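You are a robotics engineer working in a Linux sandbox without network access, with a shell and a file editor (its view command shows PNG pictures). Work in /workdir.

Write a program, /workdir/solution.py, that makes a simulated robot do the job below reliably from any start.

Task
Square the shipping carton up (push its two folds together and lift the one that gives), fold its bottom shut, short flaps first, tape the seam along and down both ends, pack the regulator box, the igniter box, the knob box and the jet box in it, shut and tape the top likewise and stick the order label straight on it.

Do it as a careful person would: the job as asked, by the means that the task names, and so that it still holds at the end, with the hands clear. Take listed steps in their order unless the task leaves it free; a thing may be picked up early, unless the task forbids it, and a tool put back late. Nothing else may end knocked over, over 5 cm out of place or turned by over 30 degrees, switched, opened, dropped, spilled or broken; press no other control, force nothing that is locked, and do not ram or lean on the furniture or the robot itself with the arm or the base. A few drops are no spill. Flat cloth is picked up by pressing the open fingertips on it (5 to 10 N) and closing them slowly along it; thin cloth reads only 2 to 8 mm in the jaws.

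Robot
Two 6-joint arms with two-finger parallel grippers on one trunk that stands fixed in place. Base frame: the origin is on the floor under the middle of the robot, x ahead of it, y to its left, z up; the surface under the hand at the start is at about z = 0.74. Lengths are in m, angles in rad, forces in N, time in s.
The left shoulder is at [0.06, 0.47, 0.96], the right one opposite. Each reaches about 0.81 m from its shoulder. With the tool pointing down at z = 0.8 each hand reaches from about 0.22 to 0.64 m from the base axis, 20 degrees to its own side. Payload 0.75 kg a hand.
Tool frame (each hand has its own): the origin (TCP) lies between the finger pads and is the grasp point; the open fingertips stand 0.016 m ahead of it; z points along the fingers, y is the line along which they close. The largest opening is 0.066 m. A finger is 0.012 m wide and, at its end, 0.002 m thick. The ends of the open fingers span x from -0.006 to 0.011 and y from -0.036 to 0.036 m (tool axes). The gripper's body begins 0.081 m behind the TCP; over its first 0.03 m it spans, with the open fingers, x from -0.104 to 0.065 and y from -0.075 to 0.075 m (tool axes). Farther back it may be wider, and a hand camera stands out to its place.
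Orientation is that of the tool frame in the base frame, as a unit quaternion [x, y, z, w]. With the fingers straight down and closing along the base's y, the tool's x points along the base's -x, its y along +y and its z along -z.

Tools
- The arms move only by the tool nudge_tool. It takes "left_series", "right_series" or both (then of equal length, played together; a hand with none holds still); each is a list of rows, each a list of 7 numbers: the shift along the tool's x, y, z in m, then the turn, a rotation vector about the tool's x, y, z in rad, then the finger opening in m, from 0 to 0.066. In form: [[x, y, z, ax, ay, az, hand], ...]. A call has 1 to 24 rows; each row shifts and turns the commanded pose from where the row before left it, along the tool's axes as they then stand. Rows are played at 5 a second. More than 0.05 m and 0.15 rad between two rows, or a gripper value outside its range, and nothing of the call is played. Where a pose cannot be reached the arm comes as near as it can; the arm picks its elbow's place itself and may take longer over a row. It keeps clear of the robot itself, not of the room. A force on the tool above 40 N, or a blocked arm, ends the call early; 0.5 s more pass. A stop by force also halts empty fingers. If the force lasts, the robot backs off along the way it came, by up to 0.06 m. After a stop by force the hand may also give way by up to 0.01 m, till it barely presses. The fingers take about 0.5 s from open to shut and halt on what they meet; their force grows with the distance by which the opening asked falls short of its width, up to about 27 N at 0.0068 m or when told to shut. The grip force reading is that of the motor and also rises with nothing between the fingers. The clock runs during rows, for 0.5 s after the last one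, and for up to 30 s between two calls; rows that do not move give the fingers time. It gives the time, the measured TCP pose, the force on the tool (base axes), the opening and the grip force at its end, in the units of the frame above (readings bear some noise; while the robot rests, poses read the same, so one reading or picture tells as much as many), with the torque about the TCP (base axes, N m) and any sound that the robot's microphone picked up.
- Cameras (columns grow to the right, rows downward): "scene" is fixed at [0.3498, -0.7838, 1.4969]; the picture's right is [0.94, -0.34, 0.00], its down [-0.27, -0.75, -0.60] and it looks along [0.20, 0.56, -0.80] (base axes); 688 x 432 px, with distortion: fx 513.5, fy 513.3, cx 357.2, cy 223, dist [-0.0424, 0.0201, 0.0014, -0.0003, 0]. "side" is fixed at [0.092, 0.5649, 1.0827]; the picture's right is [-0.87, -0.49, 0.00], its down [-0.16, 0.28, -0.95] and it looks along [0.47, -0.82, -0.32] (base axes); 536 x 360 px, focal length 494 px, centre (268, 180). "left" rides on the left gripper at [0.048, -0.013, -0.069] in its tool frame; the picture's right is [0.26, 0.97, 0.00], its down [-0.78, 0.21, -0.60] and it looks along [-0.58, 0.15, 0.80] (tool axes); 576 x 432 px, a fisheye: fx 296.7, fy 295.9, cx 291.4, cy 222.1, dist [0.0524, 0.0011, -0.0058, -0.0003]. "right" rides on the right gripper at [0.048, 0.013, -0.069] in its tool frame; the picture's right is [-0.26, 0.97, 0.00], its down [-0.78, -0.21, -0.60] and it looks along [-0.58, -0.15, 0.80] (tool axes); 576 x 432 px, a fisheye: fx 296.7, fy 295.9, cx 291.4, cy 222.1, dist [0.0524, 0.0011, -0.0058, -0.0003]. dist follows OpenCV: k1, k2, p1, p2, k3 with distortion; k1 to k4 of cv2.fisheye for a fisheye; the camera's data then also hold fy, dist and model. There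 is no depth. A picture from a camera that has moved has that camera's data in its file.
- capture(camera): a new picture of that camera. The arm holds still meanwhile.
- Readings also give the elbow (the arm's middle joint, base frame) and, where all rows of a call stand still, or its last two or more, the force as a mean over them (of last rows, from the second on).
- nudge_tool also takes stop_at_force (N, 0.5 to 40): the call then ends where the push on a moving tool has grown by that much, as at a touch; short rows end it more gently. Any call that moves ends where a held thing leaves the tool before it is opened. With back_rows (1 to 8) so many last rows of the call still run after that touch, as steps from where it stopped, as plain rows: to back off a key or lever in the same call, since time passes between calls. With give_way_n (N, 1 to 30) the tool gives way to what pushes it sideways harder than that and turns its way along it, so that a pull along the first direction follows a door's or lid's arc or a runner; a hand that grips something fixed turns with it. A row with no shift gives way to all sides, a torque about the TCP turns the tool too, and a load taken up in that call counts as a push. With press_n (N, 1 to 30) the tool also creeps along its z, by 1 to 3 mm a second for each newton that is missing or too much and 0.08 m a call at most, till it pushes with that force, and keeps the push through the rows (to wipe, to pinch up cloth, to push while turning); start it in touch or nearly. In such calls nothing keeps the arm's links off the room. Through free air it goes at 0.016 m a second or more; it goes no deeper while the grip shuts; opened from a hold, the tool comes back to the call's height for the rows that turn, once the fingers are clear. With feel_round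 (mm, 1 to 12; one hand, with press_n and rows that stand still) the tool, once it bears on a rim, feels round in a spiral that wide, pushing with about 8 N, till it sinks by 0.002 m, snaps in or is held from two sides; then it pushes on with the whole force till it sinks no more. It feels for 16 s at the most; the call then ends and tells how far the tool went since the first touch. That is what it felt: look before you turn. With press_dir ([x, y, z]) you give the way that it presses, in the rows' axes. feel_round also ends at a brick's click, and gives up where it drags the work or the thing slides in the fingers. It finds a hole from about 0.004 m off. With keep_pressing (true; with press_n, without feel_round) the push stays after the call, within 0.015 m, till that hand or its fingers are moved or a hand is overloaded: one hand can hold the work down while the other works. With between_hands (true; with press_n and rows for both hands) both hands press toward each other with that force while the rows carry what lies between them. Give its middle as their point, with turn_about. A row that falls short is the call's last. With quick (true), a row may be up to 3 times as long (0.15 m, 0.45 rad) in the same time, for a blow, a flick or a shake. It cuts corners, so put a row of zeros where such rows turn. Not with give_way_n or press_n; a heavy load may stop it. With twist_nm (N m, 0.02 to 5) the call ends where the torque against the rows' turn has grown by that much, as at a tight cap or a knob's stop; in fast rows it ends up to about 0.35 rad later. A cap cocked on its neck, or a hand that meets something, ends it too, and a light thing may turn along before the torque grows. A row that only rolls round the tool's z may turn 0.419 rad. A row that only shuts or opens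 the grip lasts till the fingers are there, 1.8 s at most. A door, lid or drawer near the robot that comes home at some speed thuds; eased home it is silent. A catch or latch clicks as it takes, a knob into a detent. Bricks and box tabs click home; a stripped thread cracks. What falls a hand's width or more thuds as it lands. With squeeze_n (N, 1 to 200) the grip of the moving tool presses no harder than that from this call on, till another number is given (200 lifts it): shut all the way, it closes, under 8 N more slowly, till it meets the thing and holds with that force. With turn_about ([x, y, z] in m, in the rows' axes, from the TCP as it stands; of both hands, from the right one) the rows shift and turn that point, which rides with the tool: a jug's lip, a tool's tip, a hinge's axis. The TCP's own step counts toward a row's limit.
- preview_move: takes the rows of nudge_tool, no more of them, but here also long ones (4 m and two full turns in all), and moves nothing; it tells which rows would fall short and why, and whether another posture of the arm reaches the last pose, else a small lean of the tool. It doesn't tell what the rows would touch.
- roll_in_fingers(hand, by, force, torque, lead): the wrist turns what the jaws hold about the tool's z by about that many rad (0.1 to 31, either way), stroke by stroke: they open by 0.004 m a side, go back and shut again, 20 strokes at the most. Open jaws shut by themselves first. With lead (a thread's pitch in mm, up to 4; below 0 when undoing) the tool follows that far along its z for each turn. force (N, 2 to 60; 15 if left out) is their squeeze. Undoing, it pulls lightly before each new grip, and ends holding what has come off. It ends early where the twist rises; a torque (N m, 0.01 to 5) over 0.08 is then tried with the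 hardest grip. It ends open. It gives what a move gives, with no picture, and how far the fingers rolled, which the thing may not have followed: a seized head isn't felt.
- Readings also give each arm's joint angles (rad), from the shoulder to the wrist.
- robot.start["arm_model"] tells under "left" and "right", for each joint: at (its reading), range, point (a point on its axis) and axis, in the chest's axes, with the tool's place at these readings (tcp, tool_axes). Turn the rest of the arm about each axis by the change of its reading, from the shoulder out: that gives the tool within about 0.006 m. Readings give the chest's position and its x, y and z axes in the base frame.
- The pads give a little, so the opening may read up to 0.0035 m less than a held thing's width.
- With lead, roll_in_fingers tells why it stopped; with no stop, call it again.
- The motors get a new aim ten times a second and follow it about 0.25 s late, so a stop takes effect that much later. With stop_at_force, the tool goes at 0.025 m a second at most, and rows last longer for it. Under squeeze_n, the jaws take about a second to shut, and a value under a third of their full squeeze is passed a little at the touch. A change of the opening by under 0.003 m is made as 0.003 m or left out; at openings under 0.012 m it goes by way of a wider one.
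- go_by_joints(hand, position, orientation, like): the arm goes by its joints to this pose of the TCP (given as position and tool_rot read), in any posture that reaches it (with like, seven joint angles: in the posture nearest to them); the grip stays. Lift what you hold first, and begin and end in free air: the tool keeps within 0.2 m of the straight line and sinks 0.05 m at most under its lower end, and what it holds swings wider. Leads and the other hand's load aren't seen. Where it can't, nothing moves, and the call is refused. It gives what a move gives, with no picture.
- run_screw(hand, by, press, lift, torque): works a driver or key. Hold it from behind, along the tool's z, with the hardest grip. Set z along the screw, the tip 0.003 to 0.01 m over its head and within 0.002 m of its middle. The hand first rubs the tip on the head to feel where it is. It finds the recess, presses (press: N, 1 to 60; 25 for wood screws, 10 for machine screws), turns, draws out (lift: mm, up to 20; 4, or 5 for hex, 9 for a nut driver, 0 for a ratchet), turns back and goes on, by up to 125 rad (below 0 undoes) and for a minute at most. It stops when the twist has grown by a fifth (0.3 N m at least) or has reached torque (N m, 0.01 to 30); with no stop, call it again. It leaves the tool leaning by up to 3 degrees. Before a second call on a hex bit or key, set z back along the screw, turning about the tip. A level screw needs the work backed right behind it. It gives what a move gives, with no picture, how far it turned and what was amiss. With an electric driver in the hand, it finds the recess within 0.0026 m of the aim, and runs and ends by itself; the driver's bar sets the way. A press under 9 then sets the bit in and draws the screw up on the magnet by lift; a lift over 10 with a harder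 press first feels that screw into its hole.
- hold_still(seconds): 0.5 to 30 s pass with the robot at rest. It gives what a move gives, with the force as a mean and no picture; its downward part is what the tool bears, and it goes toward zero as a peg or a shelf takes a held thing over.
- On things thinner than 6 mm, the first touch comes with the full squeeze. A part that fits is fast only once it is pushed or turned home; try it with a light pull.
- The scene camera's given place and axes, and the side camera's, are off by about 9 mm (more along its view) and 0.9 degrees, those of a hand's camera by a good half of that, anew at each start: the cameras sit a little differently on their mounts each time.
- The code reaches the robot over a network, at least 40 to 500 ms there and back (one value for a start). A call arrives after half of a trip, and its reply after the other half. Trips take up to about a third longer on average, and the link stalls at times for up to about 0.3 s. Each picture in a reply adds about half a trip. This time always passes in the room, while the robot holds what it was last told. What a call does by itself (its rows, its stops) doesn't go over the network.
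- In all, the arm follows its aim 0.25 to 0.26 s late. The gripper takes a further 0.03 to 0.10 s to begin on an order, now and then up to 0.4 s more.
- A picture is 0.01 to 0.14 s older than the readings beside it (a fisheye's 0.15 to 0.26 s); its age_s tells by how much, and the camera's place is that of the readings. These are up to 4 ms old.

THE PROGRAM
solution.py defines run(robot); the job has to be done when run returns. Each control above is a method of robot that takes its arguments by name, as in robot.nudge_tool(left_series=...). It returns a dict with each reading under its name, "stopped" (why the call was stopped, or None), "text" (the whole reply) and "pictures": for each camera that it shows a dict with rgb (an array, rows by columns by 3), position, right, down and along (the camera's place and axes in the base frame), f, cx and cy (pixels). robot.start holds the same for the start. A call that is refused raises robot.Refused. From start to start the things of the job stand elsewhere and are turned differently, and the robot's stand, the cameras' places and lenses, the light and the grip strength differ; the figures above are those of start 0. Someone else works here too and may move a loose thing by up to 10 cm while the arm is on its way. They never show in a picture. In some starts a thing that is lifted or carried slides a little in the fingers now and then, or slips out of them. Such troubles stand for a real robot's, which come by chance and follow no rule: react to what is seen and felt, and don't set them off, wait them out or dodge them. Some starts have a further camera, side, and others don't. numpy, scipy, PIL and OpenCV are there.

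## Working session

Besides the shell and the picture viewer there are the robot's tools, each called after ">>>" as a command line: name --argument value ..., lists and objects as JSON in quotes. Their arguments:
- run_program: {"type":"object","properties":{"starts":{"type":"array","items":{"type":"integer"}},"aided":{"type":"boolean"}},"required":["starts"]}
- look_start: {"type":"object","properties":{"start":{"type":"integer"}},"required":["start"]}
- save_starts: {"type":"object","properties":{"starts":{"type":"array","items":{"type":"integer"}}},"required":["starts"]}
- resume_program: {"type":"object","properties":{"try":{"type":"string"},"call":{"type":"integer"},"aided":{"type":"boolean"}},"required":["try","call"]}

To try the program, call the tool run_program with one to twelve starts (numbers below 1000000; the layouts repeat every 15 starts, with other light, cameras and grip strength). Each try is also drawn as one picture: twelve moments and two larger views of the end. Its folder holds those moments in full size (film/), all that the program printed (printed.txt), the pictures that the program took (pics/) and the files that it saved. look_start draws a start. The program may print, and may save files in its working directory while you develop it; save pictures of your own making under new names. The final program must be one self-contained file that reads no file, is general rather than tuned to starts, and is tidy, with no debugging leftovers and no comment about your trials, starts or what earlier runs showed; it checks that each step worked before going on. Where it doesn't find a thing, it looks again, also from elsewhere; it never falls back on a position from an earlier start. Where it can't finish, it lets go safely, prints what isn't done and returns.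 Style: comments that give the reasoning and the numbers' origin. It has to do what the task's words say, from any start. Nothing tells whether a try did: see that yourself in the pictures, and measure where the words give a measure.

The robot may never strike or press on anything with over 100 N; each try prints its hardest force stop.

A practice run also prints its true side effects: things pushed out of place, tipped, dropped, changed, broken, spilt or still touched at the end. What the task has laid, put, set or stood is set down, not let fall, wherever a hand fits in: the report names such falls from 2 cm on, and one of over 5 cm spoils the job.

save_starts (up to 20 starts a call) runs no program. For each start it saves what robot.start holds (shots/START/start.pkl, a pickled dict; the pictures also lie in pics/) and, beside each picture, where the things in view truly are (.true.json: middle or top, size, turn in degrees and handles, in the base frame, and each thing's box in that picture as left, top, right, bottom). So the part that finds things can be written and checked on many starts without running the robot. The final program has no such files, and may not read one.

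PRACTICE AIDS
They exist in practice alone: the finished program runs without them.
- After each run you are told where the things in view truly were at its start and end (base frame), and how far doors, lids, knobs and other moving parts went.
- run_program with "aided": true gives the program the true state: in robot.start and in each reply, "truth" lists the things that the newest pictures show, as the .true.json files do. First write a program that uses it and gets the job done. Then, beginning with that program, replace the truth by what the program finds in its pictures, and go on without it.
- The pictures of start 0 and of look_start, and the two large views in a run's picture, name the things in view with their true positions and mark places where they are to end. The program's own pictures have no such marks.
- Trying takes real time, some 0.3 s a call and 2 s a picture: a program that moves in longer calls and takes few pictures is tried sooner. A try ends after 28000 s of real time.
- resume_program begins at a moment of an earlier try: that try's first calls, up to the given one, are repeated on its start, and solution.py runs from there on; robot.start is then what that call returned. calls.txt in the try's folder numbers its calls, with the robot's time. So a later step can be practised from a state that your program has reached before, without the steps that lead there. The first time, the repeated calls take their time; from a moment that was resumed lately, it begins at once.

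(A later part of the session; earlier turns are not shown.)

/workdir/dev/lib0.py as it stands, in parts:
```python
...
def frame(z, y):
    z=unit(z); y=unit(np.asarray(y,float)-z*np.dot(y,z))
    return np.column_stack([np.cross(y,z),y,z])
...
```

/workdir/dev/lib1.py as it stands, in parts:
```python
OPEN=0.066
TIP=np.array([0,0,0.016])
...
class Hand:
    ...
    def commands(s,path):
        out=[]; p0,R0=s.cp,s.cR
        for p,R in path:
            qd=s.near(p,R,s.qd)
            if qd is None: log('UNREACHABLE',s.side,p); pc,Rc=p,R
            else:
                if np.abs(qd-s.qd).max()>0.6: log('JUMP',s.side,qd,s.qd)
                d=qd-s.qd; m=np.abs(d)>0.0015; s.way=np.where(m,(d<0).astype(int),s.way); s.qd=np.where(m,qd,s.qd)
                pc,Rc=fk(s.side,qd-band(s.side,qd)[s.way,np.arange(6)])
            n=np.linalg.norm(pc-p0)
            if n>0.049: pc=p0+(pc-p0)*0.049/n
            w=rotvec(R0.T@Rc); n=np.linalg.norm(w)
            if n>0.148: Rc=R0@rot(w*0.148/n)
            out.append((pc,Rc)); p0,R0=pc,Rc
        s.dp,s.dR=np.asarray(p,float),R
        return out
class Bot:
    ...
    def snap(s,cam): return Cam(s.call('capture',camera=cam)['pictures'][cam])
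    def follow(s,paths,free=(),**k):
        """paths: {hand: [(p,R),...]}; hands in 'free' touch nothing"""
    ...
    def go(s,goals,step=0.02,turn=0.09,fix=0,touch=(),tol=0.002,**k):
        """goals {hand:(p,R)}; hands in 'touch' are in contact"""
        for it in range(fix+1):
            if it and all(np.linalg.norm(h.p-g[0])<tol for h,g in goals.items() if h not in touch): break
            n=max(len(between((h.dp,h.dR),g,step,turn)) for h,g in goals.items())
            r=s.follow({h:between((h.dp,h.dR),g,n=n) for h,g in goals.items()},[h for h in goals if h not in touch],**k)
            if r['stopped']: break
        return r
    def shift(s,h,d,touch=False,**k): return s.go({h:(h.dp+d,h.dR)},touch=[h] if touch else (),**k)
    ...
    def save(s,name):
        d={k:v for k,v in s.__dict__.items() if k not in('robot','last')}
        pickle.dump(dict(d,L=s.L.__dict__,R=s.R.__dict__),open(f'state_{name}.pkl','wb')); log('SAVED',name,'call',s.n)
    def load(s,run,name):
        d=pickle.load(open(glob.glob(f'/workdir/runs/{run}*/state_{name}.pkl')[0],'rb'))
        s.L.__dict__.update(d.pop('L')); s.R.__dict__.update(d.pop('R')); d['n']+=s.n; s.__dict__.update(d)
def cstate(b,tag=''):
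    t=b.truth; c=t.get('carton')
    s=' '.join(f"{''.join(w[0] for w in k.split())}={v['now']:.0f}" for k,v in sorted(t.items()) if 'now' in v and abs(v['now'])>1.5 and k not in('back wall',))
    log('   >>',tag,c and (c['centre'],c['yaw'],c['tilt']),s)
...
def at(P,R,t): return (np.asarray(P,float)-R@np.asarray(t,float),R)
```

>>> resume_program --try "011_start8" --call 4 --aided true

```text
start 8: the program ran to its end; ended at 53 s after 19 calls; force stops 0; side effects: none; picture: runs/013_start8/film.png
truly, at the start (base frame, m): shipping carton middle [0.439, -0.166, 0.742], turned -84.0 degrees; regulator box middle [0.401, 0.112, 0.759], turned -75.0 degrees; shipping carton inside top [0.395, -0.171, 0.828], turned -84.0 degrees; igniter box middle [0.501, 0.209, 0.755], turned 177.0 degrees; knob box middle [0.501, 0.091, 0.759], turned -97.0 degrees; jet box middle [0.434, 0.291, 0.753], turned -87.0 degrees; order label middle [0.668, 0.168, 0.815], turned -108.0 degrees; shipping carton left wall middle [0.436, -0.132, 0.749], turned to 2.0 degrees (shut 90.0, open 0.0); shipping carton left bottom flap middle [0.346, -0.14, 0.749], turned to 0.0 degrees (shut 90.0, open 0.0); shipping carton front bottom flap middle [0.346, -0.176, 0.742], turned to 0.0 degrees (shut 90.0, open 0.0); shipping carton left top flap middle [0.525, -0.123, 0.749], turned to 0.0 degrees (shut 90.0, open 0.0); shipping carton back wall middle [0.456, -0.336, 0.752], turned to 178.0 degrees (shut 90.0, open 0.0); shipping carton front top flap middle [0.532, -0.157, 0.742], turned to 0.0 degrees (shut 90.0, open 0.0); shipping carton back bottom flap middle [0.363, -0.345, 0.752], turned to 0.0 degrees (shut 90.0, open 0.0); shipping carton right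 wall middle [0.459, -0.371, 0.745], turned to 2.0 degrees (shut 90.0, open 0.0); shipping carton right bottom flap middle [0.37, -0.379, 0.745], turned to -0.0 degrees (shut 90.0, open 0.0)
truly, at the end (base frame, m): shipping carton middle [0.442, -0.162, 0.742], turned -85.0 degrees; regulator box middle [0.399, 0.121, 0.759], turned -75.0 degrees; shipping carton inside top [0.398, -0.165, 0.828], turned -85.0 degrees; igniter box middle [0.501, 0.209, 0.755], turned 177.0 degrees; knob box middle [0.501, 0.091, 0.759], turned -97.0 degrees; jet box middle [0.434, 0.291, 0.753], turned -87.0 degrees; order label middle [0.668, 0.168, 0.815], turned -108.0 degrees; shipping carton left wall middle [0.438, -0.113, 0.79], turned to 31.9 degrees (shut 90.0, open 0.0); shipping carton left top flap middle [0.528, -0.105, 0.79], turned to 0.0 degrees (shut 90.0, open 0.0); shipping carton left bottom flap middle [0.348, -0.121, 0.79], turned to 0.0 degrees (shut 90.0, open 0.0); shipping carton back wall middle [0.454, -0.305, 0.835], turned to 148.1 degrees (shut 90.0, open 0.0); shipping carton right wall middle [0.459, -0.354, 0.787], turned to 31.9 degrees (shut 90.0, open 0.0); shipping carton front top flap middle [0.536, -0.154, 0.742], turned to 0.1 degrees (shut 90.0, open 0.0); shipping carton front bottom flap middle [0.349, -0.17, 0.742], turned to 0.2 degrees (shut 90.0, open 0.0); shipping carton back top flap middle [0.548, -0.297, 0.835], turned to 0.0 degrees (shut 90.0, open 0.0); shipping carton back bottom flap middle [0.361, -0.313, 0.835], turned to 0.0 degrees (shut 90.0, open 0.0)
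truly, parts that move: shipping carton left wall turns from 90 (shut) to 0 (open) degrees: 2 at the start, 2 to 98.3 on the way, 31.9 at the end; shipping carton left bottom flap turns from 90 (shut) to 0 (open) degrees: 0 at the start, 0 to 0 on the way, 0 at the end; shipping carton front bottom flap turns from 90 (shut) to 0 (open) degrees: 0 at the start, 0 to 0.2 on the way, 0.2 at the end; shipping carton left top flap turns from 90 (shut) to 0 (open) degrees: 0 at the start, 0 to 0 on the way, 0 at the end; shipping carton back wall turns from 90 (shut) to 0 (open) degrees: 178 at the start, 81.7 to 178 on the way, 148.1 at the end; shipping carton front top flap turns from 90 (shut) to 0 (open) degrees: 0 at the start, 0 to 0.1 on the way, 0.1 at the end; shipping carton back bottom flap turns from 90 (shut) to 0 (open) degrees: 0 at the start, 0 to 0 on the way, 0 at the end; shipping carton right wall turns from 90 (shut) to 0 (open) degrees: 2 at the start, 2 to 98.3 on the way, 31.9 at the end
```

```bash
cd /workdir/dev; ./lg | tail -40; ./pm 3 0.8
```

```text
5 l [0.43 -0.063 0.771] miss [1 1 3] [-0 -0 -0] F [-8 11 4] g 66.1
5 r [0.47 -0.458 0.757] miss [0 -2 -1] [-0 -0 0] F [6 -3 -4] g 0.0
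6 r [0.469 -0.454 0.758] miss [3 -28 0] [-2 -1 -1] F [7 -22 -3] g 0.0
7 r [0.468 -0.439 0.822] miss [2 -11 1] [-1 -1 -0] F [1 -7 -3] g 0.0
 >> ([0.442, -0.158, 0.743], -85.0, 1) lw=23 rw=23
8 l [0.434 -0.054 0.769] miss [6 4 3] [-0 -0 0] F [8 -4 -2] g 55.5
9 l [0.432 -0.048 0.767] miss [5 3 3] [-0 -0 1] F [7 -4 -2] g 44.8
10 l [0.432 -0.043 0.766] miss [5 3 5] [-0 -0 1] F [7 -3 -2] g 33.1
11 l [0.431 -0.039 0.762] miss [5 1 5] [-0 -0 1] F [5 -3 -2] g 22.0
12 l [0.429 -0.034 0.759] miss [4 1 6] [-0 -0 1] F [0 2 6] g 11.0
13 l [0.429 -0.032 0.758] miss [5 -1 10] [-1 1 1] F [-0 2 7] g 6.1
 >> ([0.442, -0.159, 0.742], -84.0, 0) lw=26 rw=26
SAVED b call 13
14 r [0.465 -0.403 0.875] miss [2 -7 3] [-1 -1 0] F [1 -4 -1] g 0.0
 >> ([0.442, -0.161, 0.742], -85.0, 0) lw=47 rw=47
15 r [0.461 -0.353 0.909] miss [3 -4 3] [-1 -1 0] F [0 -3 -2] g 0.0
 >> ([0.442, -0.162, 0.742], -85.0, 0) lw=68 rw=68
16 r [0.456 -0.312 0.921] miss [2 -2 2] [-1 -1 0] F [-5 -5 2] g 0.0
 >> ([0.442, -0.163, 0.742], -85.0, 0) lw=83 rw=83
17 r [0.45 -0.268 0.921] miss [0 -3 -0] [-1 -0 -0] F [-5 -5 1] g 0.0
 >> ([0.441, -0.164, 0.742], -86.0, 0) lw=98 rw=98
SAVED c call 19
20 r [0.464 -0.388 0.888] miss [1 -2 0] [-0 -1 0] F [0 -1 3] g 0.0
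 >> ([0.442, -0.162, 0.742], -85.0, 0) lw=54 rw=54
21 r [0.466 -0.416 0.918] miss [1 0 0] [-0 -0 0] F [1 1 -4] g 0.0
 >> ([0.442, -0.162, 0.742], -85.0, 0) lw=32 rw=32
 >> ([0.442, -0.162, 0.742], -85.0, 0) lw=32 rw=32
(1650, 345)
```

View /tmp/m.png

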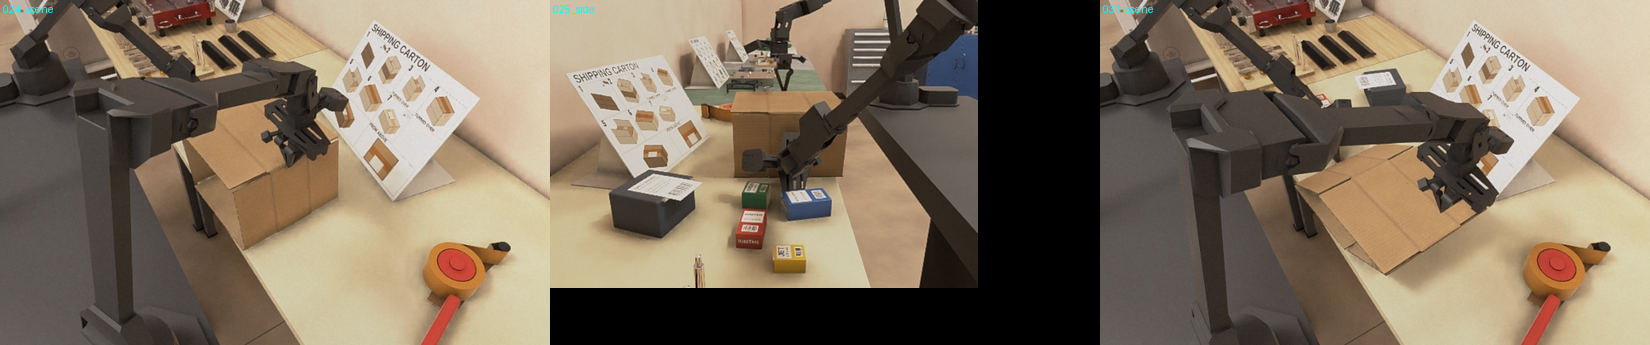

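```bash
cd /workdir/dev; cat > e3c.py <<'E'
def cframe(b):
    c=b.truth['carton']; a=np.radians(c['yaw']); u=np.array([np.cos(a),np.sin(a),0]); return np.array([*c['centre'][:2],0.74]),u,np.cross(Z,u)
def wall(b):
    for k in('left wall','right wall'):
        if k in b.truth: return b.truth[k]['now']
    return 180-b.truth['back wall']['now']
def run(robot):
    b=Bot(robot); b.load('013','c'); L,R=b.L,b.R; u=b.mem['u']
    def RL(t): t=np.radians(t); return frame(-Z*np.cos(t)+u*np.sin(t),-u)
    b.shift(L,-u*0.06+Z*0.08); cstate(b)
    b.shift(L,Z*0.14); cstate(b)
    O,u,v=cframe(b); th=wall(b)
    def top(t,d): t=np.radians(t); return at(O+0.17*(u*np.cos(t)+Z*np.sin(t))+Z*(0.007-d)+u*0.0,RL(25),TIP)
    b.go({L:top(th,-0.03)}); b.go({L:top(th,0.003)},touch=[L],step=0.004); cstate(b)
    b.shift(R,u*0.04+Z*0.05); cstate(b); b.save('d')
    for t1 in (120,135,150):
        b.follow({L:[top(t,0.003) for t in np.arange(th,t1+0.1,2.0)]}); cstate(b,'bent'); b.snap('scene')
        b.follow({L:[top(t,0.0) for t in np.arange(t1,75,-3.0)]}); cstate(b,'back')
        b.shift(L,Z*0.03); cstate(b,'free')
        th=wall(b)
        O,u,v=cframe(b); b.go({L:top(th,-0.02)}); b.go({L:top(th,0.003)},touch=[L],step=0.004); cstate(b)
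        if th<60: break
E
./mk lib0.py cam0.py lib1.py e3c.py; grep -c . ../runs/013_start8/calls.txt; sed -n '17,21p' ../runs/013_start8/calls.txt
```

```text
23
17 36.7 s nudge_tool
18 36.8 s capture
19 37.0 s capture
20 40.8 s nudge_tool
21 42.2 s nudge_tool
```

>>> resume_program --try "013_start8" --call 17 --aided true

```text
start 8: the program ran to its end; ended at 81 s after 14 calls; force stops 0; side effects: none; picture: runs/014_start8/film.png
truly, at the start (base frame, m): shipping carton middle [0.439, -0.166, 0.742], turned -84.0 degrees; regulator box middle [0.401, 0.112, 0.759], turned -75.0 degrees; shipping carton inside top [0.395, -0.171, 0.828], turned -84.0 degrees; igniter box middle [0.501, 0.209, 0.755], turned 177.0 degrees; knob box middle [0.501, 0.091, 0.759], turned -97.0 degrees; jet box middle [0.434, 0.291, 0.753], turned -87.0 degrees; order label middle [0.668, 0.168, 0.815], turned -108.0 degrees; shipping carton left wall middle [0.436, -0.132, 0.749], turned to 2.0 degrees (shut 90.0, open 0.0); shipping carton left bottom flap middle [0.346, -0.14, 0.749], turned to 0.0 degrees (shut 90.0, open 0.0); shipping carton front bottom flap middle [0.346, -0.176, 0.742], turned to 0.0 degrees (shut 90.0, open 0.0); shipping carton left top flap middle [0.525, -0.123, 0.749], turned to 0.0 degrees (shut 90.0, open 0.0); shipping carton back wall middle [0.456, -0.336, 0.752], turned to 178.0 degrees (shut 90.0, open 0.0); shipping carton front top flap middle [0.532, -0.157, 0.742], turned to 0.0 degrees (shut 90.0, open 0.0); shipping carton back bottom flap middle [0.363, -0.345, 0.752], turned to 0.0 degrees (shut 90.0, open 0.0); shipping carton right wall middle [0.459, -0.371, 0.745], turned to 2.0 degrees (shut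 90.0, open 0.0); shipping carton right bottom flap middle [0.37, -0.379, 0.745], turned to -0.0 degrees (shut 90.0, open 0.0)
truly, at the end (base frame, m): shipping carton middle [0.435, -0.08, 0.742], turned -86.0 degrees; regulator box middle [0.393, 0.142, 0.759], turned -80.0 degrees; shipping carton inside top [0.39, -0.083, 0.828], turned -86.0 degrees; igniter box middle [0.501, 0.209, 0.755], turned 177.0 degrees; knob box middle [0.501, 0.091, 0.759], turned -97.0 degrees; jet box middle [0.434, 0.291, 0.753], turned -87.0 degrees; order label middle [0.668, 0.168, 0.815], turned -108.0 degrees; shipping carton back wall middle [0.445, -0.226, 0.832], turned to 149.6 degrees (shut 90.0, open 0.0); shipping carton left wall middle [0.431, -0.032, 0.788], turned to 30.4 degrees (shut 90.0, open 0.0); shipping carton back bottom flap middle [0.352, -0.233, 0.832], turned to 0.0 degrees (shut 90.0, open 0.0); shipping carton back top flap middle [0.539, -0.219, 0.832], turned to 0.0 degrees (shut 90.0, open 0.0); shipping carton left bottom flap middle [0.341, -0.039, 0.788], turned to 0.0 degrees (shut 90.0, open 0.0); shipping carton left top flap middle [0.521, -0.025, 0.788], turned to 0.0 degrees (shut 90.0, open 0.0); shipping carton front bottom flap middle [0.341, -0.087, 0.742], turned to 0.2 degrees (shut 90.0, open 0.0); shipping carton front top flap middle [0.528, -0.073, 0.742], turned to 0.1 degrees (shut 90.0, open 0.0); shipping carton right wall middle [0.449, -0.273, 0.785], turned to 30.4 degrees (shut 90.0, open 0.0)
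truly, parts that move: shipping carton left wall turns from 90 (shut) to 0 (open) degrees: 2 at the start, 2 to 98.3 on the way, 30.4 at the end; shipping carton left bottom flap turns from 90 (shut) to 0 (open) degrees: 0 at the start, 0 to 0 on the way, 0 at the end; shipping carton front bottom flap turns from 90 (shut) to 0 (open) degrees: 0 at the start, 0 to 0.2 on the way, 0.2 at the end; shipping carton left top flap turns from 90 (shut) to 0 (open) degrees: 0 at the start, 0 to 0 on the way, 0 at the end; shipping carton back wall turns from 90 (shut) to 0 (open) degrees: 178 at the start, 81.7 to 178 on the way, 149.6 at the end; shipping carton front top flap turns from 90 (shut) to 0 (open) degrees: 0 at the start, 0 to 0.1 on the way, 0.1 at the end; shipping carton back bottom flap turns from 90 (shut) to 0 (open) degrees: 0 at the start, 0 to 0 on the way, 0 at the end; shipping carton right wall turns from 90 (shut) to 0 (open) degrees: 2 at the start, 2 to 98.3 on the way, 30.4 at the end
```

```bash
cd /workdir/dev; ./lg | tail -40
```

```text
UNREACHABLE left [0.4371 -0.1499 0.8927]
UNREACHABLE left [0.439 -0.1673 0.8864]
UNREACHABLE left [0.4409 -0.1847 0.8801]
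UNREACHABLE left [0.4428 -0.2021 0.8738]
UNREACHABLE left [0.4448 -0.2195 0.8675]
UNREACHABLE left [0.4448 -0.2195 0.8675]
31 l [0.436 -0.118 0.907] miss [-8 102 40] [-11 -2 1] F [0 1 2] g 0.0
UNREACHABLE left [0.4367 -0.1214 0.9051]
UNREACHABLE left [0.437 -0.1248 0.903]
UNREACHABLE left [0.4372 -0.1282 0.9009]
UNREACHABLE left [0.4375 -0.1315 0.8988]
UNREACHABLE left [0.4378 -0.1349 0.8968]
UNREACHABLE left [0.4381 -0.1383 0.8947]
UNREACHABLE left [0.4383 -0.1417 0.8926]
UNREACHABLE left [0.4386 -0.1451 0.8905]
UNREACHABLE left [0.4389 -0.1485 0.8884]
UNREACHABLE left [0.4392 -0.1518 0.8863]
UNREACHABLE left [0.4395 -0.1552 0.8842]
UNREACHABLE left [0.4397 -0.1586 0.8821]
UNREACHABLE left [0.44 -0.162 0.88]
UNREACHABLE left [0.4403 -0.1654 0.878]
UNREACHABLE left [0.4406 -0.1688 0.8759]
UNREACHABLE left [0.4409 -0.1721 0.8738]
UNREACHABLE left [0.4411 -0.1755 0.8717]
UNREACHABLE left [0.4414 -0.1789 0.8696]
UNREACHABLE left [0.4417 -0.1823 0.8675]
UNREACHABLE left [0.442 -0.1857 0.8654]
UNREACHABLE left [0.4422 -0.1891 0.8633]
UNREACHABLE left [0.4425 -0.1925 0.8612]
UNREACHABLE left [0.4428 -0.1958 0.8592]
UNREACHABLE left [0.4431 -0.1992 0.8571]
UNREACHABLE left [0.4434 -0.2026 0.855]
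UNREACHABLE left [0.4436 -0.206 0.8529]
UNREACHABLE left [0.4439 -0.2094 0.8508]
UNREACHABLE left [0.4442 -0.2128 0.8487]
UNREACHABLE left [0.4445 -0.2161 0.8466]
UNREACHABLE left [0.4448 -0.2195 0.8445]
UNREACHABLE left [0.4448 -0.2195 0.8445]
33 l [0.437 -0.124 0.888] miss [-8 96 44] [-12 -2 1] F [0 1 2] g 0.0
 >> ([0.435, -0.08, 0.742], -86.0, 0) lw=30 rw=30
```

```bash
cd /workdir/dev; ./lg | grep -v UNREACH | head -12; sed -i "s/if qd is None: log('UNREACHABLE',s.side,p); pc,Rc=p,R/if qd is None: bad=p; pc,Rc=p,R/; s/        out=\[\]; p0,R0=s.cp,s.cR$/        out=[]; p0,R0=s.cp,s.cR; bad=None/; s/^        s.dp,s.dR=np.asarray(p,float),R$/        s.dp,s.dR=np.asarray(p,float),R\n        if bad is not None: log('UNREACHABLE',s.side,bad)/" lib1.py
```

```text
20 l [0.417 0.029 0.828] miss [-2 0 0] [-0 -0 0] F [5 -6 -4] g 0.0
 >> ([0.435, -0.08, 0.742], -86.0, 0) lw=32 rw=32
21 l [0.417 0.029 0.969] miss [0 0 1] [-0 -0 -0] F [-0 -0 -3] g 0.0
 >> ([0.435, -0.08, 0.742], -86.0, 0) lw=30 rw=30
22 l [0.435 -0.118 0.92] miss [-9 101 43] [-12 -2 1] F [-4 4 0] g 0.0 left hand out of reach, approached as far as the arm can: row 9 (row 9: the arm is stretched; short by 0.014 m and 0.017 rad)
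24 l [0.436 -0.124 0.886] miss [-9 96 42] [-11 -1 1] F [-1 2 1] g 0.0
 >> ([0.435, -0.08, 0.742], -86.0, 0) lw=30 rw=30
25 r [0.452 -0.307 0.971] miss [-1 -1 -1] [-1 -0 0] F [1 0 -3] g 0.0
 >> ([0.435, -0.08, 0.742], -86.0, 0) lw=30 rw=30
SAVED d call 25
27 l [0.412 0.114 0.906] miss [-17 107 -2] [-12 -1 1] F [6 -5 -1] g 0.0
 >> bent ([0.435, -0.08, 0.742], -86.0, 0) lw=30 rw=30
```

```bash
cd /workdir/dev; cat >> lib1.py <<'E'
def cframe(b):
    c=b.truth['carton']; a=np.radians(c['yaw']); u=np.array([np.cos(a),np.sin(a),0]); return np.array([*c['centre'][:2],0.74]),u,np.cross(Z,u)
def wall(b):
    for k in('left wall','right wall'):
        if k in b.truth: return b.truth[k]['now']
    return 180-b.truth['back wall']['now']
E
cat > e3c.py <<'E'
def run(robot):
    b=Bot(robot); L,R=b.L,b.R; L.grip=0; b.snap('scene')
    O,u,v=cframe(b); th=wall(b)
    def RR(t): t=np.radians(t); return frame(-Z*np.cos(t)-u*np.sin(t),-u)
    def cradle(t,down,side=0.0):
        tau=min(30,90-t/2); a=np.radians(t); k=np.radians(tau)
        C=O+0.12*u+Z*0.0035+0.17*(u*np.cos(a)+Z*np.sin(a))+Z*0.0035+u*0.0035*np.tan(min(a/2,(np.pi-a)/2))
        d=0.068/np.cos(k) if t<60 else 0.068*(np.cos(k)+np.sin(k)/np.tan(a))
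        return at(C-u*(d+side)-Z*down,RR(tau),[0,0.034,0.016])
    R.grip=OPEN
    b.go({R:cradle(th,-0.04,-0.02)}); b.go({R:cradle(th,-0.005,-0.01)},fix=1); cstate(b)
    b.follow({R:[cradle(t,0.001) for t in np.arange(th,85,2.0)]}); cstate(b)
    b.go({R:cradle(88,0.004)},touch=[R]); cstate(b)
    b.shift(L,-u*0.02+Z*0.12); cstate(b); b.shift(L,-u*0.15+Z*0.1); b.save('d'); th=88
    for t1 in (120,135,150):
        b.follow({R:[cradle(t,0.004) for t in np.arange(th,t1+0.1,2.0)]}); cstate(b,'bent'); b.snap('scene')
        b.follow({R:[cradle(t,0.002) for t in np.arange(t1,89,-3.0)]}); cstate(b,'back')
        b.shift(R,Z*0.06+u*0.04,step=0.005); cstate(b,'free')
        th=wall(b); O,u,v=cframe(b); b.save(f'e{t1}')
        if t1==150: break
        b.go({R:cradle(th,-0.04,-0.02)}); b.go({R:cradle(th,-0.005,-0.005)}); b.go({R:cradle(th,0.004)},touch=[R],step=0.004); cstate(b)
E
./mk lib0.py cam0.py lib1.py e3c.py
```

```text
(no output)
```

>>> resume_program --try "013_start8" --call 22 --aided true

```text
start 8: the program ran to its end; ended at 143 s after 32 calls; force stops 2, the hardest at 44 N; side effects: none; picture: runs/015_start8/film.png
truly, at the start (base frame, m): shipping carton middle [0.439, -0.166, 0.742], turned -84.0 degrees; regulator box middle [0.401, 0.112, 0.759], turned -75.0 degrees; shipping carton inside top [0.395, -0.171, 0.828], turned -84.0 degrees; igniter box middle [0.501, 0.209, 0.755], turned 177.0 degrees; knob box middle [0.501, 0.091, 0.759], turned -97.0 degrees; jet box middle [0.434, 0.291, 0.753], turned -87.0 degrees; order label middle [0.668, 0.168, 0.815], turned -108.0 degrees; shipping carton left wall middle [0.436, -0.132, 0.749], turned to 2.0 degrees (shut 90.0, open 0.0); shipping carton left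 bottom flap middle [0.346, -0.14, 0.749], turned to 0.0 degrees (shut 90.0, open 0.0); shipping carton front bottom flap middle [0.346, -0.176, 0.742], turned to 0.0 degrees (shut 90.0, open 0.0); shipping carton left top flap middle [0.525, -0.123, 0.749], turned to 0.0 degrees (shut 90.0, open 0.0); shipping carton back wall middle [0.456, -0.336, 0.752], turned to 178.0 degrees (shut 90.0, open 0.0); shipping carton front top flap middle [0.532, -0.157, 0.742], turned to 0.0 degrees (shut 90.0, open 0.0); shipping carton back bottom flap middle [0.363, -0.345, 0.752], turned to 0.0 degrees (shut 90.0, open 0.0); shipping carton right wall middle [0.459, -0.371, 0.745], turned to 2.0 degrees (shut 90.0, open 0.0); shipping carton right bottom flap middle [0.37, -0.379, 0.745], turned to -0.0 degrees (shut 90.0, open 0.0)
truly, at the end (base frame, m): shipping carton middle [0.456, -0.132, 0.742], turned -89.0 degrees; regulator box middle [0.395, 0.129, 0.759], turned -78.0 degrees; shipping carton inside top [0.411, -0.132, 0.828], turned -89.0 degrees; igniter box middle [0.501, 0.209, 0.755], turned 177.0 degrees; knob box middle [0.501, 0.091, 0.759], turned -97.0 degrees; jet box middle [0.434, 0.291, 0.753], turned -87.0 degrees; order label middle [0.668, 0.168, 0.815], turned -108.0 degrees; shipping carton back wall middle [0.458, -0.302, 0.752], turned to 178.0 degrees (shut 90.0, open 0.0); shipping carton right wall middle [0.458, -0.337, 0.745], turned to 2.0 degrees (shut 90.0, open 0.0); shipping carton back bottom flap middle [0.364, -0.303, 0.752], turned to -0.1 degrees (shut 90.0, open 0.0); shipping carton back top flap middle [0.552, -0.301, 0.752], turned to -0.1 degrees (shut 90.0, open 0.0); shipping carton right bottom flap middle [0.368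, -0.338, 0.745], turned to 0.1 degrees (shut 90.0, open 0.0); shipping carton right top flap middle [0.548, -0.336, 0.745], turned to 0.1 degrees (shut 90.0, open 0.0); shipping carton front bottom flap middle [0.362, -0.133, 0.742], turned to 0.2 degrees (shut 90.0, open 0.0); shipping carton left wall middle [0.456, -0.097, 0.749], turned to 2.0 degrees (shut 90.0, open 0.0); shipping carton front top flap middle [0.55, -0.131, 0.742], turned to 0.1 degrees (shut 90.0, open 0.0)
truly, parts that move: shipping carton left wall turns from 90 (shut) to 0 (open) degrees: 2 at the start, 2 to 98.3 on the way, 2 at the end; shipping carton left bottom flap turns from 90 (shut) to 0 (open) degrees: 0 at the start, 0 to 0 on the way, -0 at the end; shipping carton front bottom flap turns from 90 (shut) to 0 (open) degrees: 0 at the start, 0 to 0.2 on the way, 0.2 at the end; shipping carton left top flap turns from 90 (shut) to 0 (open) degrees: 0 at the start, 0 to 0 on the way, -0 at the end; shipping carton back wall turns from 90 (shut) to 0 (open) degrees: 178 at the start, 81.7 to 178 on the way, 178 at the end; shipping carton front top flap turns from 90 (shut) to 0 (open) degrees: 0 at the start, 0 to 0.1 on the way, 0.1 at the end; shipping carton back bottom flap turns from 90 (shut) to 0 (open) degrees: 0 at the start, -0.1 to 0 on the way, -0.1 at the end; shipping carton right wall turns from 90 (shut) to 0 (open) degrees: 2 at the start, 2 to 98.3 on the way, 2 at the end
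```

```bash
cd /workdir/dev; ./lg | tail -44; ./pm 4 0.6
```

```text
2 r [0.465 -0.406 0.881] miss [2 -1 8] [0 -1 0] F [0 0 2] g 66.1
3 r [0.467 -0.413 0.841] miss [5 -18 2] [-2 -1 -1] F [-0 -16 9] g 66.1
4 r [0.466 -0.413 0.84] miss [3 -17 1] [-1 -1 -1] F [0 -28 12] g 66.1
 >> ([0.443, -0.157, 0.743], -85.0, 1) lw=22 rw=22
6 r [0.444 -0.248 0.916] miss [-8 29 4] [2 2 2] F [-1 -1 -2] g 66.1
 >> ([0.443, -0.157, 0.743], -85.0, 1) lw=14 rw=14
7 r [0.443 -0.238 0.913] miss [-8 30 3] [2 2 2] F [-6 -2 0] g 66.1
 >> ([0.443, -0.157, 0.743], -85.0, 0) lw=14 rw=14
8 l [0.421 -0.009 0.862] miss [-7 0 -14] [1 1 -1] F [4 -6 -4] g 0.0
 >> ([0.443, -0.157, 0.742], -85.0, 0) lw=14 rw=14
9 l [0.407 0.14 0.961] miss [-2 0 -1] [-0 0 -0] F [4 -3 -3] g 0.0
SAVED d call 9
10 r [0.433 -0.167 0.893] miss [-12 30 6] [2 2 2] F [-5 -3 2] g 66.1
 >> bent ([0.443, -0.157, 0.742], -85.0, 0) lw=14 rw=14
12 r [0.44 -0.234 0.914] miss [-11 29 2] [2 2 2] F [7 3 -2] g 66.1
 >> back ([0.443, -0.157, 0.742], -85.0, 0) lw=14 rw=14
13 r [0.448 -0.278 0.972] miss [-6 25 0] [2 2 2] F [1 2 -3] g 66.1
 >> free ([0.443, -0.157, 0.742], -85.0, 0) lw=14 rw=14
SAVED e120 call 13
14 r [0.467 -0.416 0.825] miss [1 4 1] [1 -0 -0] F [-5 2 3] g 66.1
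15 r [0.464 -0.406 0.789] miss [-0 -0 -1] [0 0 -0] F [1 -0 2] g 66.1
16 r [0.462 -0.402 0.78] miss [-2 -1 0] [-0 1 0] F [-3 -2 5] g 65.7
 >> ([0.444, -0.151, 0.746], -86.0, 2) rw=2
19 r [0.443 -0.163 0.865] miss [-0 -2 -2] [-1 -0 0] F [-6 -3 1] g 66.1
 >> bent ([0.444, -0.151, 0.742], -86.0, 0) lw=2 rw=2
21 r [0.451 -0.261 0.91] miss [-1 -2 -2] [-1 0 1] F [7 3 -2] g 66.1
 >> back ([0.444, -0.151, 0.742], -86.0, 0) lw=2 rw=2
22 r [0.456 -0.301 0.971] miss [0 -2 -1] [-0 0 0] F [-0 1 -3] g 66.1
 >> free ([0.444, -0.151, 0.742], -86.0, 0) lw=2 rw=2
SAVED e135 call 22
23 r [0.464 -0.416 0.79] miss [2 3 0] [0 -0 -0] F [-6 -0 3] g 66.1
24 r [0.471 -0.41 0.78] miss [9 -5 25] [0 -2 -1] F [-1 0 7] g 65.4 stopped in row 3 (right hand): the force on the tool passed its limit at 40 N (the readings are from after the stop); the commanded p
25 r [0.473 -0.408 0.78] miss [12 -9 34] [0 -3 -2] F [-0 1 7] g 65.4 stopped in row 9 (right hand): the force on the tool passed its limit at 44 N (the readings are from after the stop); the commanded
 >> ([0.455, -0.143, 0.746], -86.0, 2) rw=2
29 r [0.44 -0.13 0.83] miss [-2 -3 -5] [-1 -0 0] F [-6 -5 0] g 66.1
 >> bent ([0.456, -0.132, 0.742], -89.0, 0) lw=2 rw=2
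31 r [0.448 -0.255 0.909] miss [-3 -2 -3] [-1 -0 0] F [7 3 -2] g 66.1
 >> back ([0.456, -0.132, 0.742], -89.0, 0) lw=2 rw=2
32 r [0.452 -0.294 0.969] miss [-2 -2 -3] [-0 -0 0] F [0 1 -4] g 66.1
 >> free ([0.456, -0.132, 0.742], -89.0, 0) lw=2 rw=2
SAVED e150 call 32
(1648, 259)
```

```bash
cd /workdir; ls; ls dev runs; wc -l dev/*.py; cat dev/lib0.py dev/cam0.py
```

```text
__pycache__
dev
pics
runs
shots
solution.py
start0
dev:
L.py
cam0.py
e1.py
e2.py
e3.py
e3b.py
e3c.py
e4.py
e5.py
lg
lib0.py
lib1.py
mk
mont.py
pm

runs:
002_start4
003_start4
004_start4
005_start8
006_start8
007_start8
008_start8
009_start8
010_start8
011_start8
012_start8
013_start8
014_start8
015_start8
  204 dev/L.py
   32 dev/cam0.py
   32 dev/e1.py
   23 dev/e2.py
   19 dev/e3.py
   18 dev/e3b.py
   21 dev/e3c.py
    9 dev/e4.py
   16 dev/e5.py
   47 dev/lib0.py
  132 dev/lib1.py
   13 dev/mont.py
  566 total
import glob, re, numpy as np, cv2, pickle, os, json
from scipy.spatial.transform import Rotation as Rot
np.set_printoptions(precision=4, suppress=True, linewidth=200)
X, Y, Z = np.eye(3)
def unit(v):
    v=np.asarray(v,float); return v/np.linalg.norm(v)
def rot(v): return Rot.from_rotvec(np.asarray(v,float)).as_matrix()
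def rotvec(R): return Rot.from_matrix(R).as_rotvec()
def rz(a): return rot(Z*a)
def frame(z, y):
    z=unit(z); y=unit(np.asarray(y,float)-z*np.dot(y,z))
    return np.column_stack([np.cross(y,z),y,z])
DOWN=frame(-Z,Y)
UPPER,FORE,TOOL,BEND=0.3058,0.3000,0.1997,0.196
SH={'left':np.array([0.06,0.47,0.96]),'right':np.array([0.06,-0.47,0.96])}
LIM=np.array([[-3.054,3.054],[-1.815,1.2217],[0.035,3.106],[-3.054,3.054],[-1.8326,2.199],[-3.054,3.054]])
T0=np.column_stack([Z,-Y,X])*1.0
T0=np.column_stack([-Z,Y,X])
def mir(side): return np.array([-1,1,1,-1,1,-1.]) if side=='left' else np.ones(6)
def fk(side,q,full=False):
    q=np.asarray(q)*mir(side)
    R=rz(q[0]); e=SH[side]+R@rot(Y*(q[1]+BEND))@Z*UPPER
    R=R@rot(Y*(q[1]+q[2]-np.pi/2)); w=e+R[:,0]*FORE
    R=R@rot(X*q[3])@rot(Y*q[4])@rot(X*q[5])
    p=w+R[:,0]*TOOL
    return (p,R@T0,e,w) if full else (p,R@T0)
def ik(side,p,R):
    w=p-R[:,2]*TOOL-SH[side]; d=np.linalg.norm(w)
    if d>UPPER+FORE-1e-3: return []
    q1=np.arctan2(w[1],w[0]); el=np.arctan2(np.hypot(w[0],w[1]),w[2])
    a=np.arccos((UPPER**2+d*d-FORE**2)/(2*UPPER*d)); b=np.arccos((UPPER**2+FORE**2-d*d)/(2*UPPER*FORE))
    q2=el-a-BEND; q3=np.pi-b+BEND
    M=(rz(q1)@rot(Y*(q2+q3-np.pi/2))).T@R@T0.T
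    out=[]
    for s in (1,-1):
        q5=s*np.arccos(np.clip(M[0,0],-1,1))
        q4=np.arctan2(s*M[1,0],-s*M[2,0]); q6=np.arctan2(s*M[0,1],s*M[0,2])
        q=np.array([q1,q2,q3,q4,q5,q6])*mir(side)
        if np.all(q>LIM[:,0]) and np.all(q<LIM[:,1]): out.append(q)
    return out
LOG=None
def log(*a):
    global LOG
    if LOG is None: LOG=open('log.txt','w')
    print(*a,file=LOG); LOG.flush()
CAMP={'left':np.array([0.048,-0.013,-0.069]),'right':np.array([0.048,0.013,-0.069])}
CAMR={'left':np.array([[0.26,0.97,0],[-0.78,0.21,-0.6],[-0.58,0.15,0.8]]).T,'right':np.array([[-0.26,0.97,0],[-0.78,-0.21,-0.6],[-0.58,-0.15,0.8]]).T}
class Cam:
    def __init__(s,d):
        s.rgb=d.get('rgb'); s.p=np.array(d['position'],float)
        U,_,V=np.linalg.svd(np.column_stack([d['right'],d['down'],d['along']])); s.R=U@V
        s.f=np.array([d['f'],d.get('fy',d['f'])]); s.c=np.array([d['cx'],d['cy']],float)
        s.dist=np.array(d.get('dist',np.zeros(5)),float); s.fish=d.get('model')=='fisheye'
    def bend(s,v):
        if s.fish:
            r=np.hypot(v[...,0],v[...,1])+1e-12; t=np.arctan2(r,v[...,2]); k=s.dist; t2=np.minimum(t*t,2.2)
            return v[...,:2]*(t*(1+t2*(k[0]+t2*(k[1]+t2*(k[2]+t2*k[3]))))/r)[...,None]
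        z=np.maximum(v[...,2],1e-3); x,y=v[...,0]/z,v[...,1]/z; k1,k2,p1,p2,k3=s.dist; r2=np.minimum(x*x+y*y,1.5)
        g=1+r2*(k1+r2*(k2+r2*k3))
        return np.stack([x*g+2*p1*x*y+p2*(r2+2*x*x),y*g+p1*(r2+2*y*y)+2*p2*x*y],-1)
    def pix(s,P): return s.bend((np.asarray(P,float)-s.p)@s.R)*s.f+s.c
    def ray(s,uv):
        m=(np.asarray(uv,float)-s.c)/s.f; a=m.copy()
        def vec(a):
            if s.fish:
                t=np.linalg.norm(a,axis=-1,keepdims=True)+1e-12
                return np.concatenate([a*np.sin(t)/t,np.cos(t)],-1)
            v=np.concatenate([a,np.ones_like(a[...,:1])],-1); return v/np.linalg.norm(v,axis=-1,keepdims=True)
        for _ in range(12): a=a+(m-s.bend(vec(a)))*0.9
        return vec(a)@s.R.T
    def hit(s,uv,z):
        d=s.ray(uv); return s.p+d*((z-s.p[2])/d[...,2:])
    def top(s,x0,x1,y0,y1,z,res):
        xs=np.arange(x1,x0,-res); ys=np.arange(y1,y0,-res)
        P=np.stack(np.broadcast_arrays(xs[:,None],ys[None,:],z),-1); uv=s.pix(P).astype(np.float32)
        return cv2.remap(s.rgb,uv[...,0],uv[...,1],cv2.INTER_CUBIC)
def loadcam(f):
    f=f[:-4] if f.endswith('.png') else f
    d=json.load(open(f+'.json')); d['rgb']=cv2.imread(f+'.png')[...,::-1].copy(); return Cam(d)
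```

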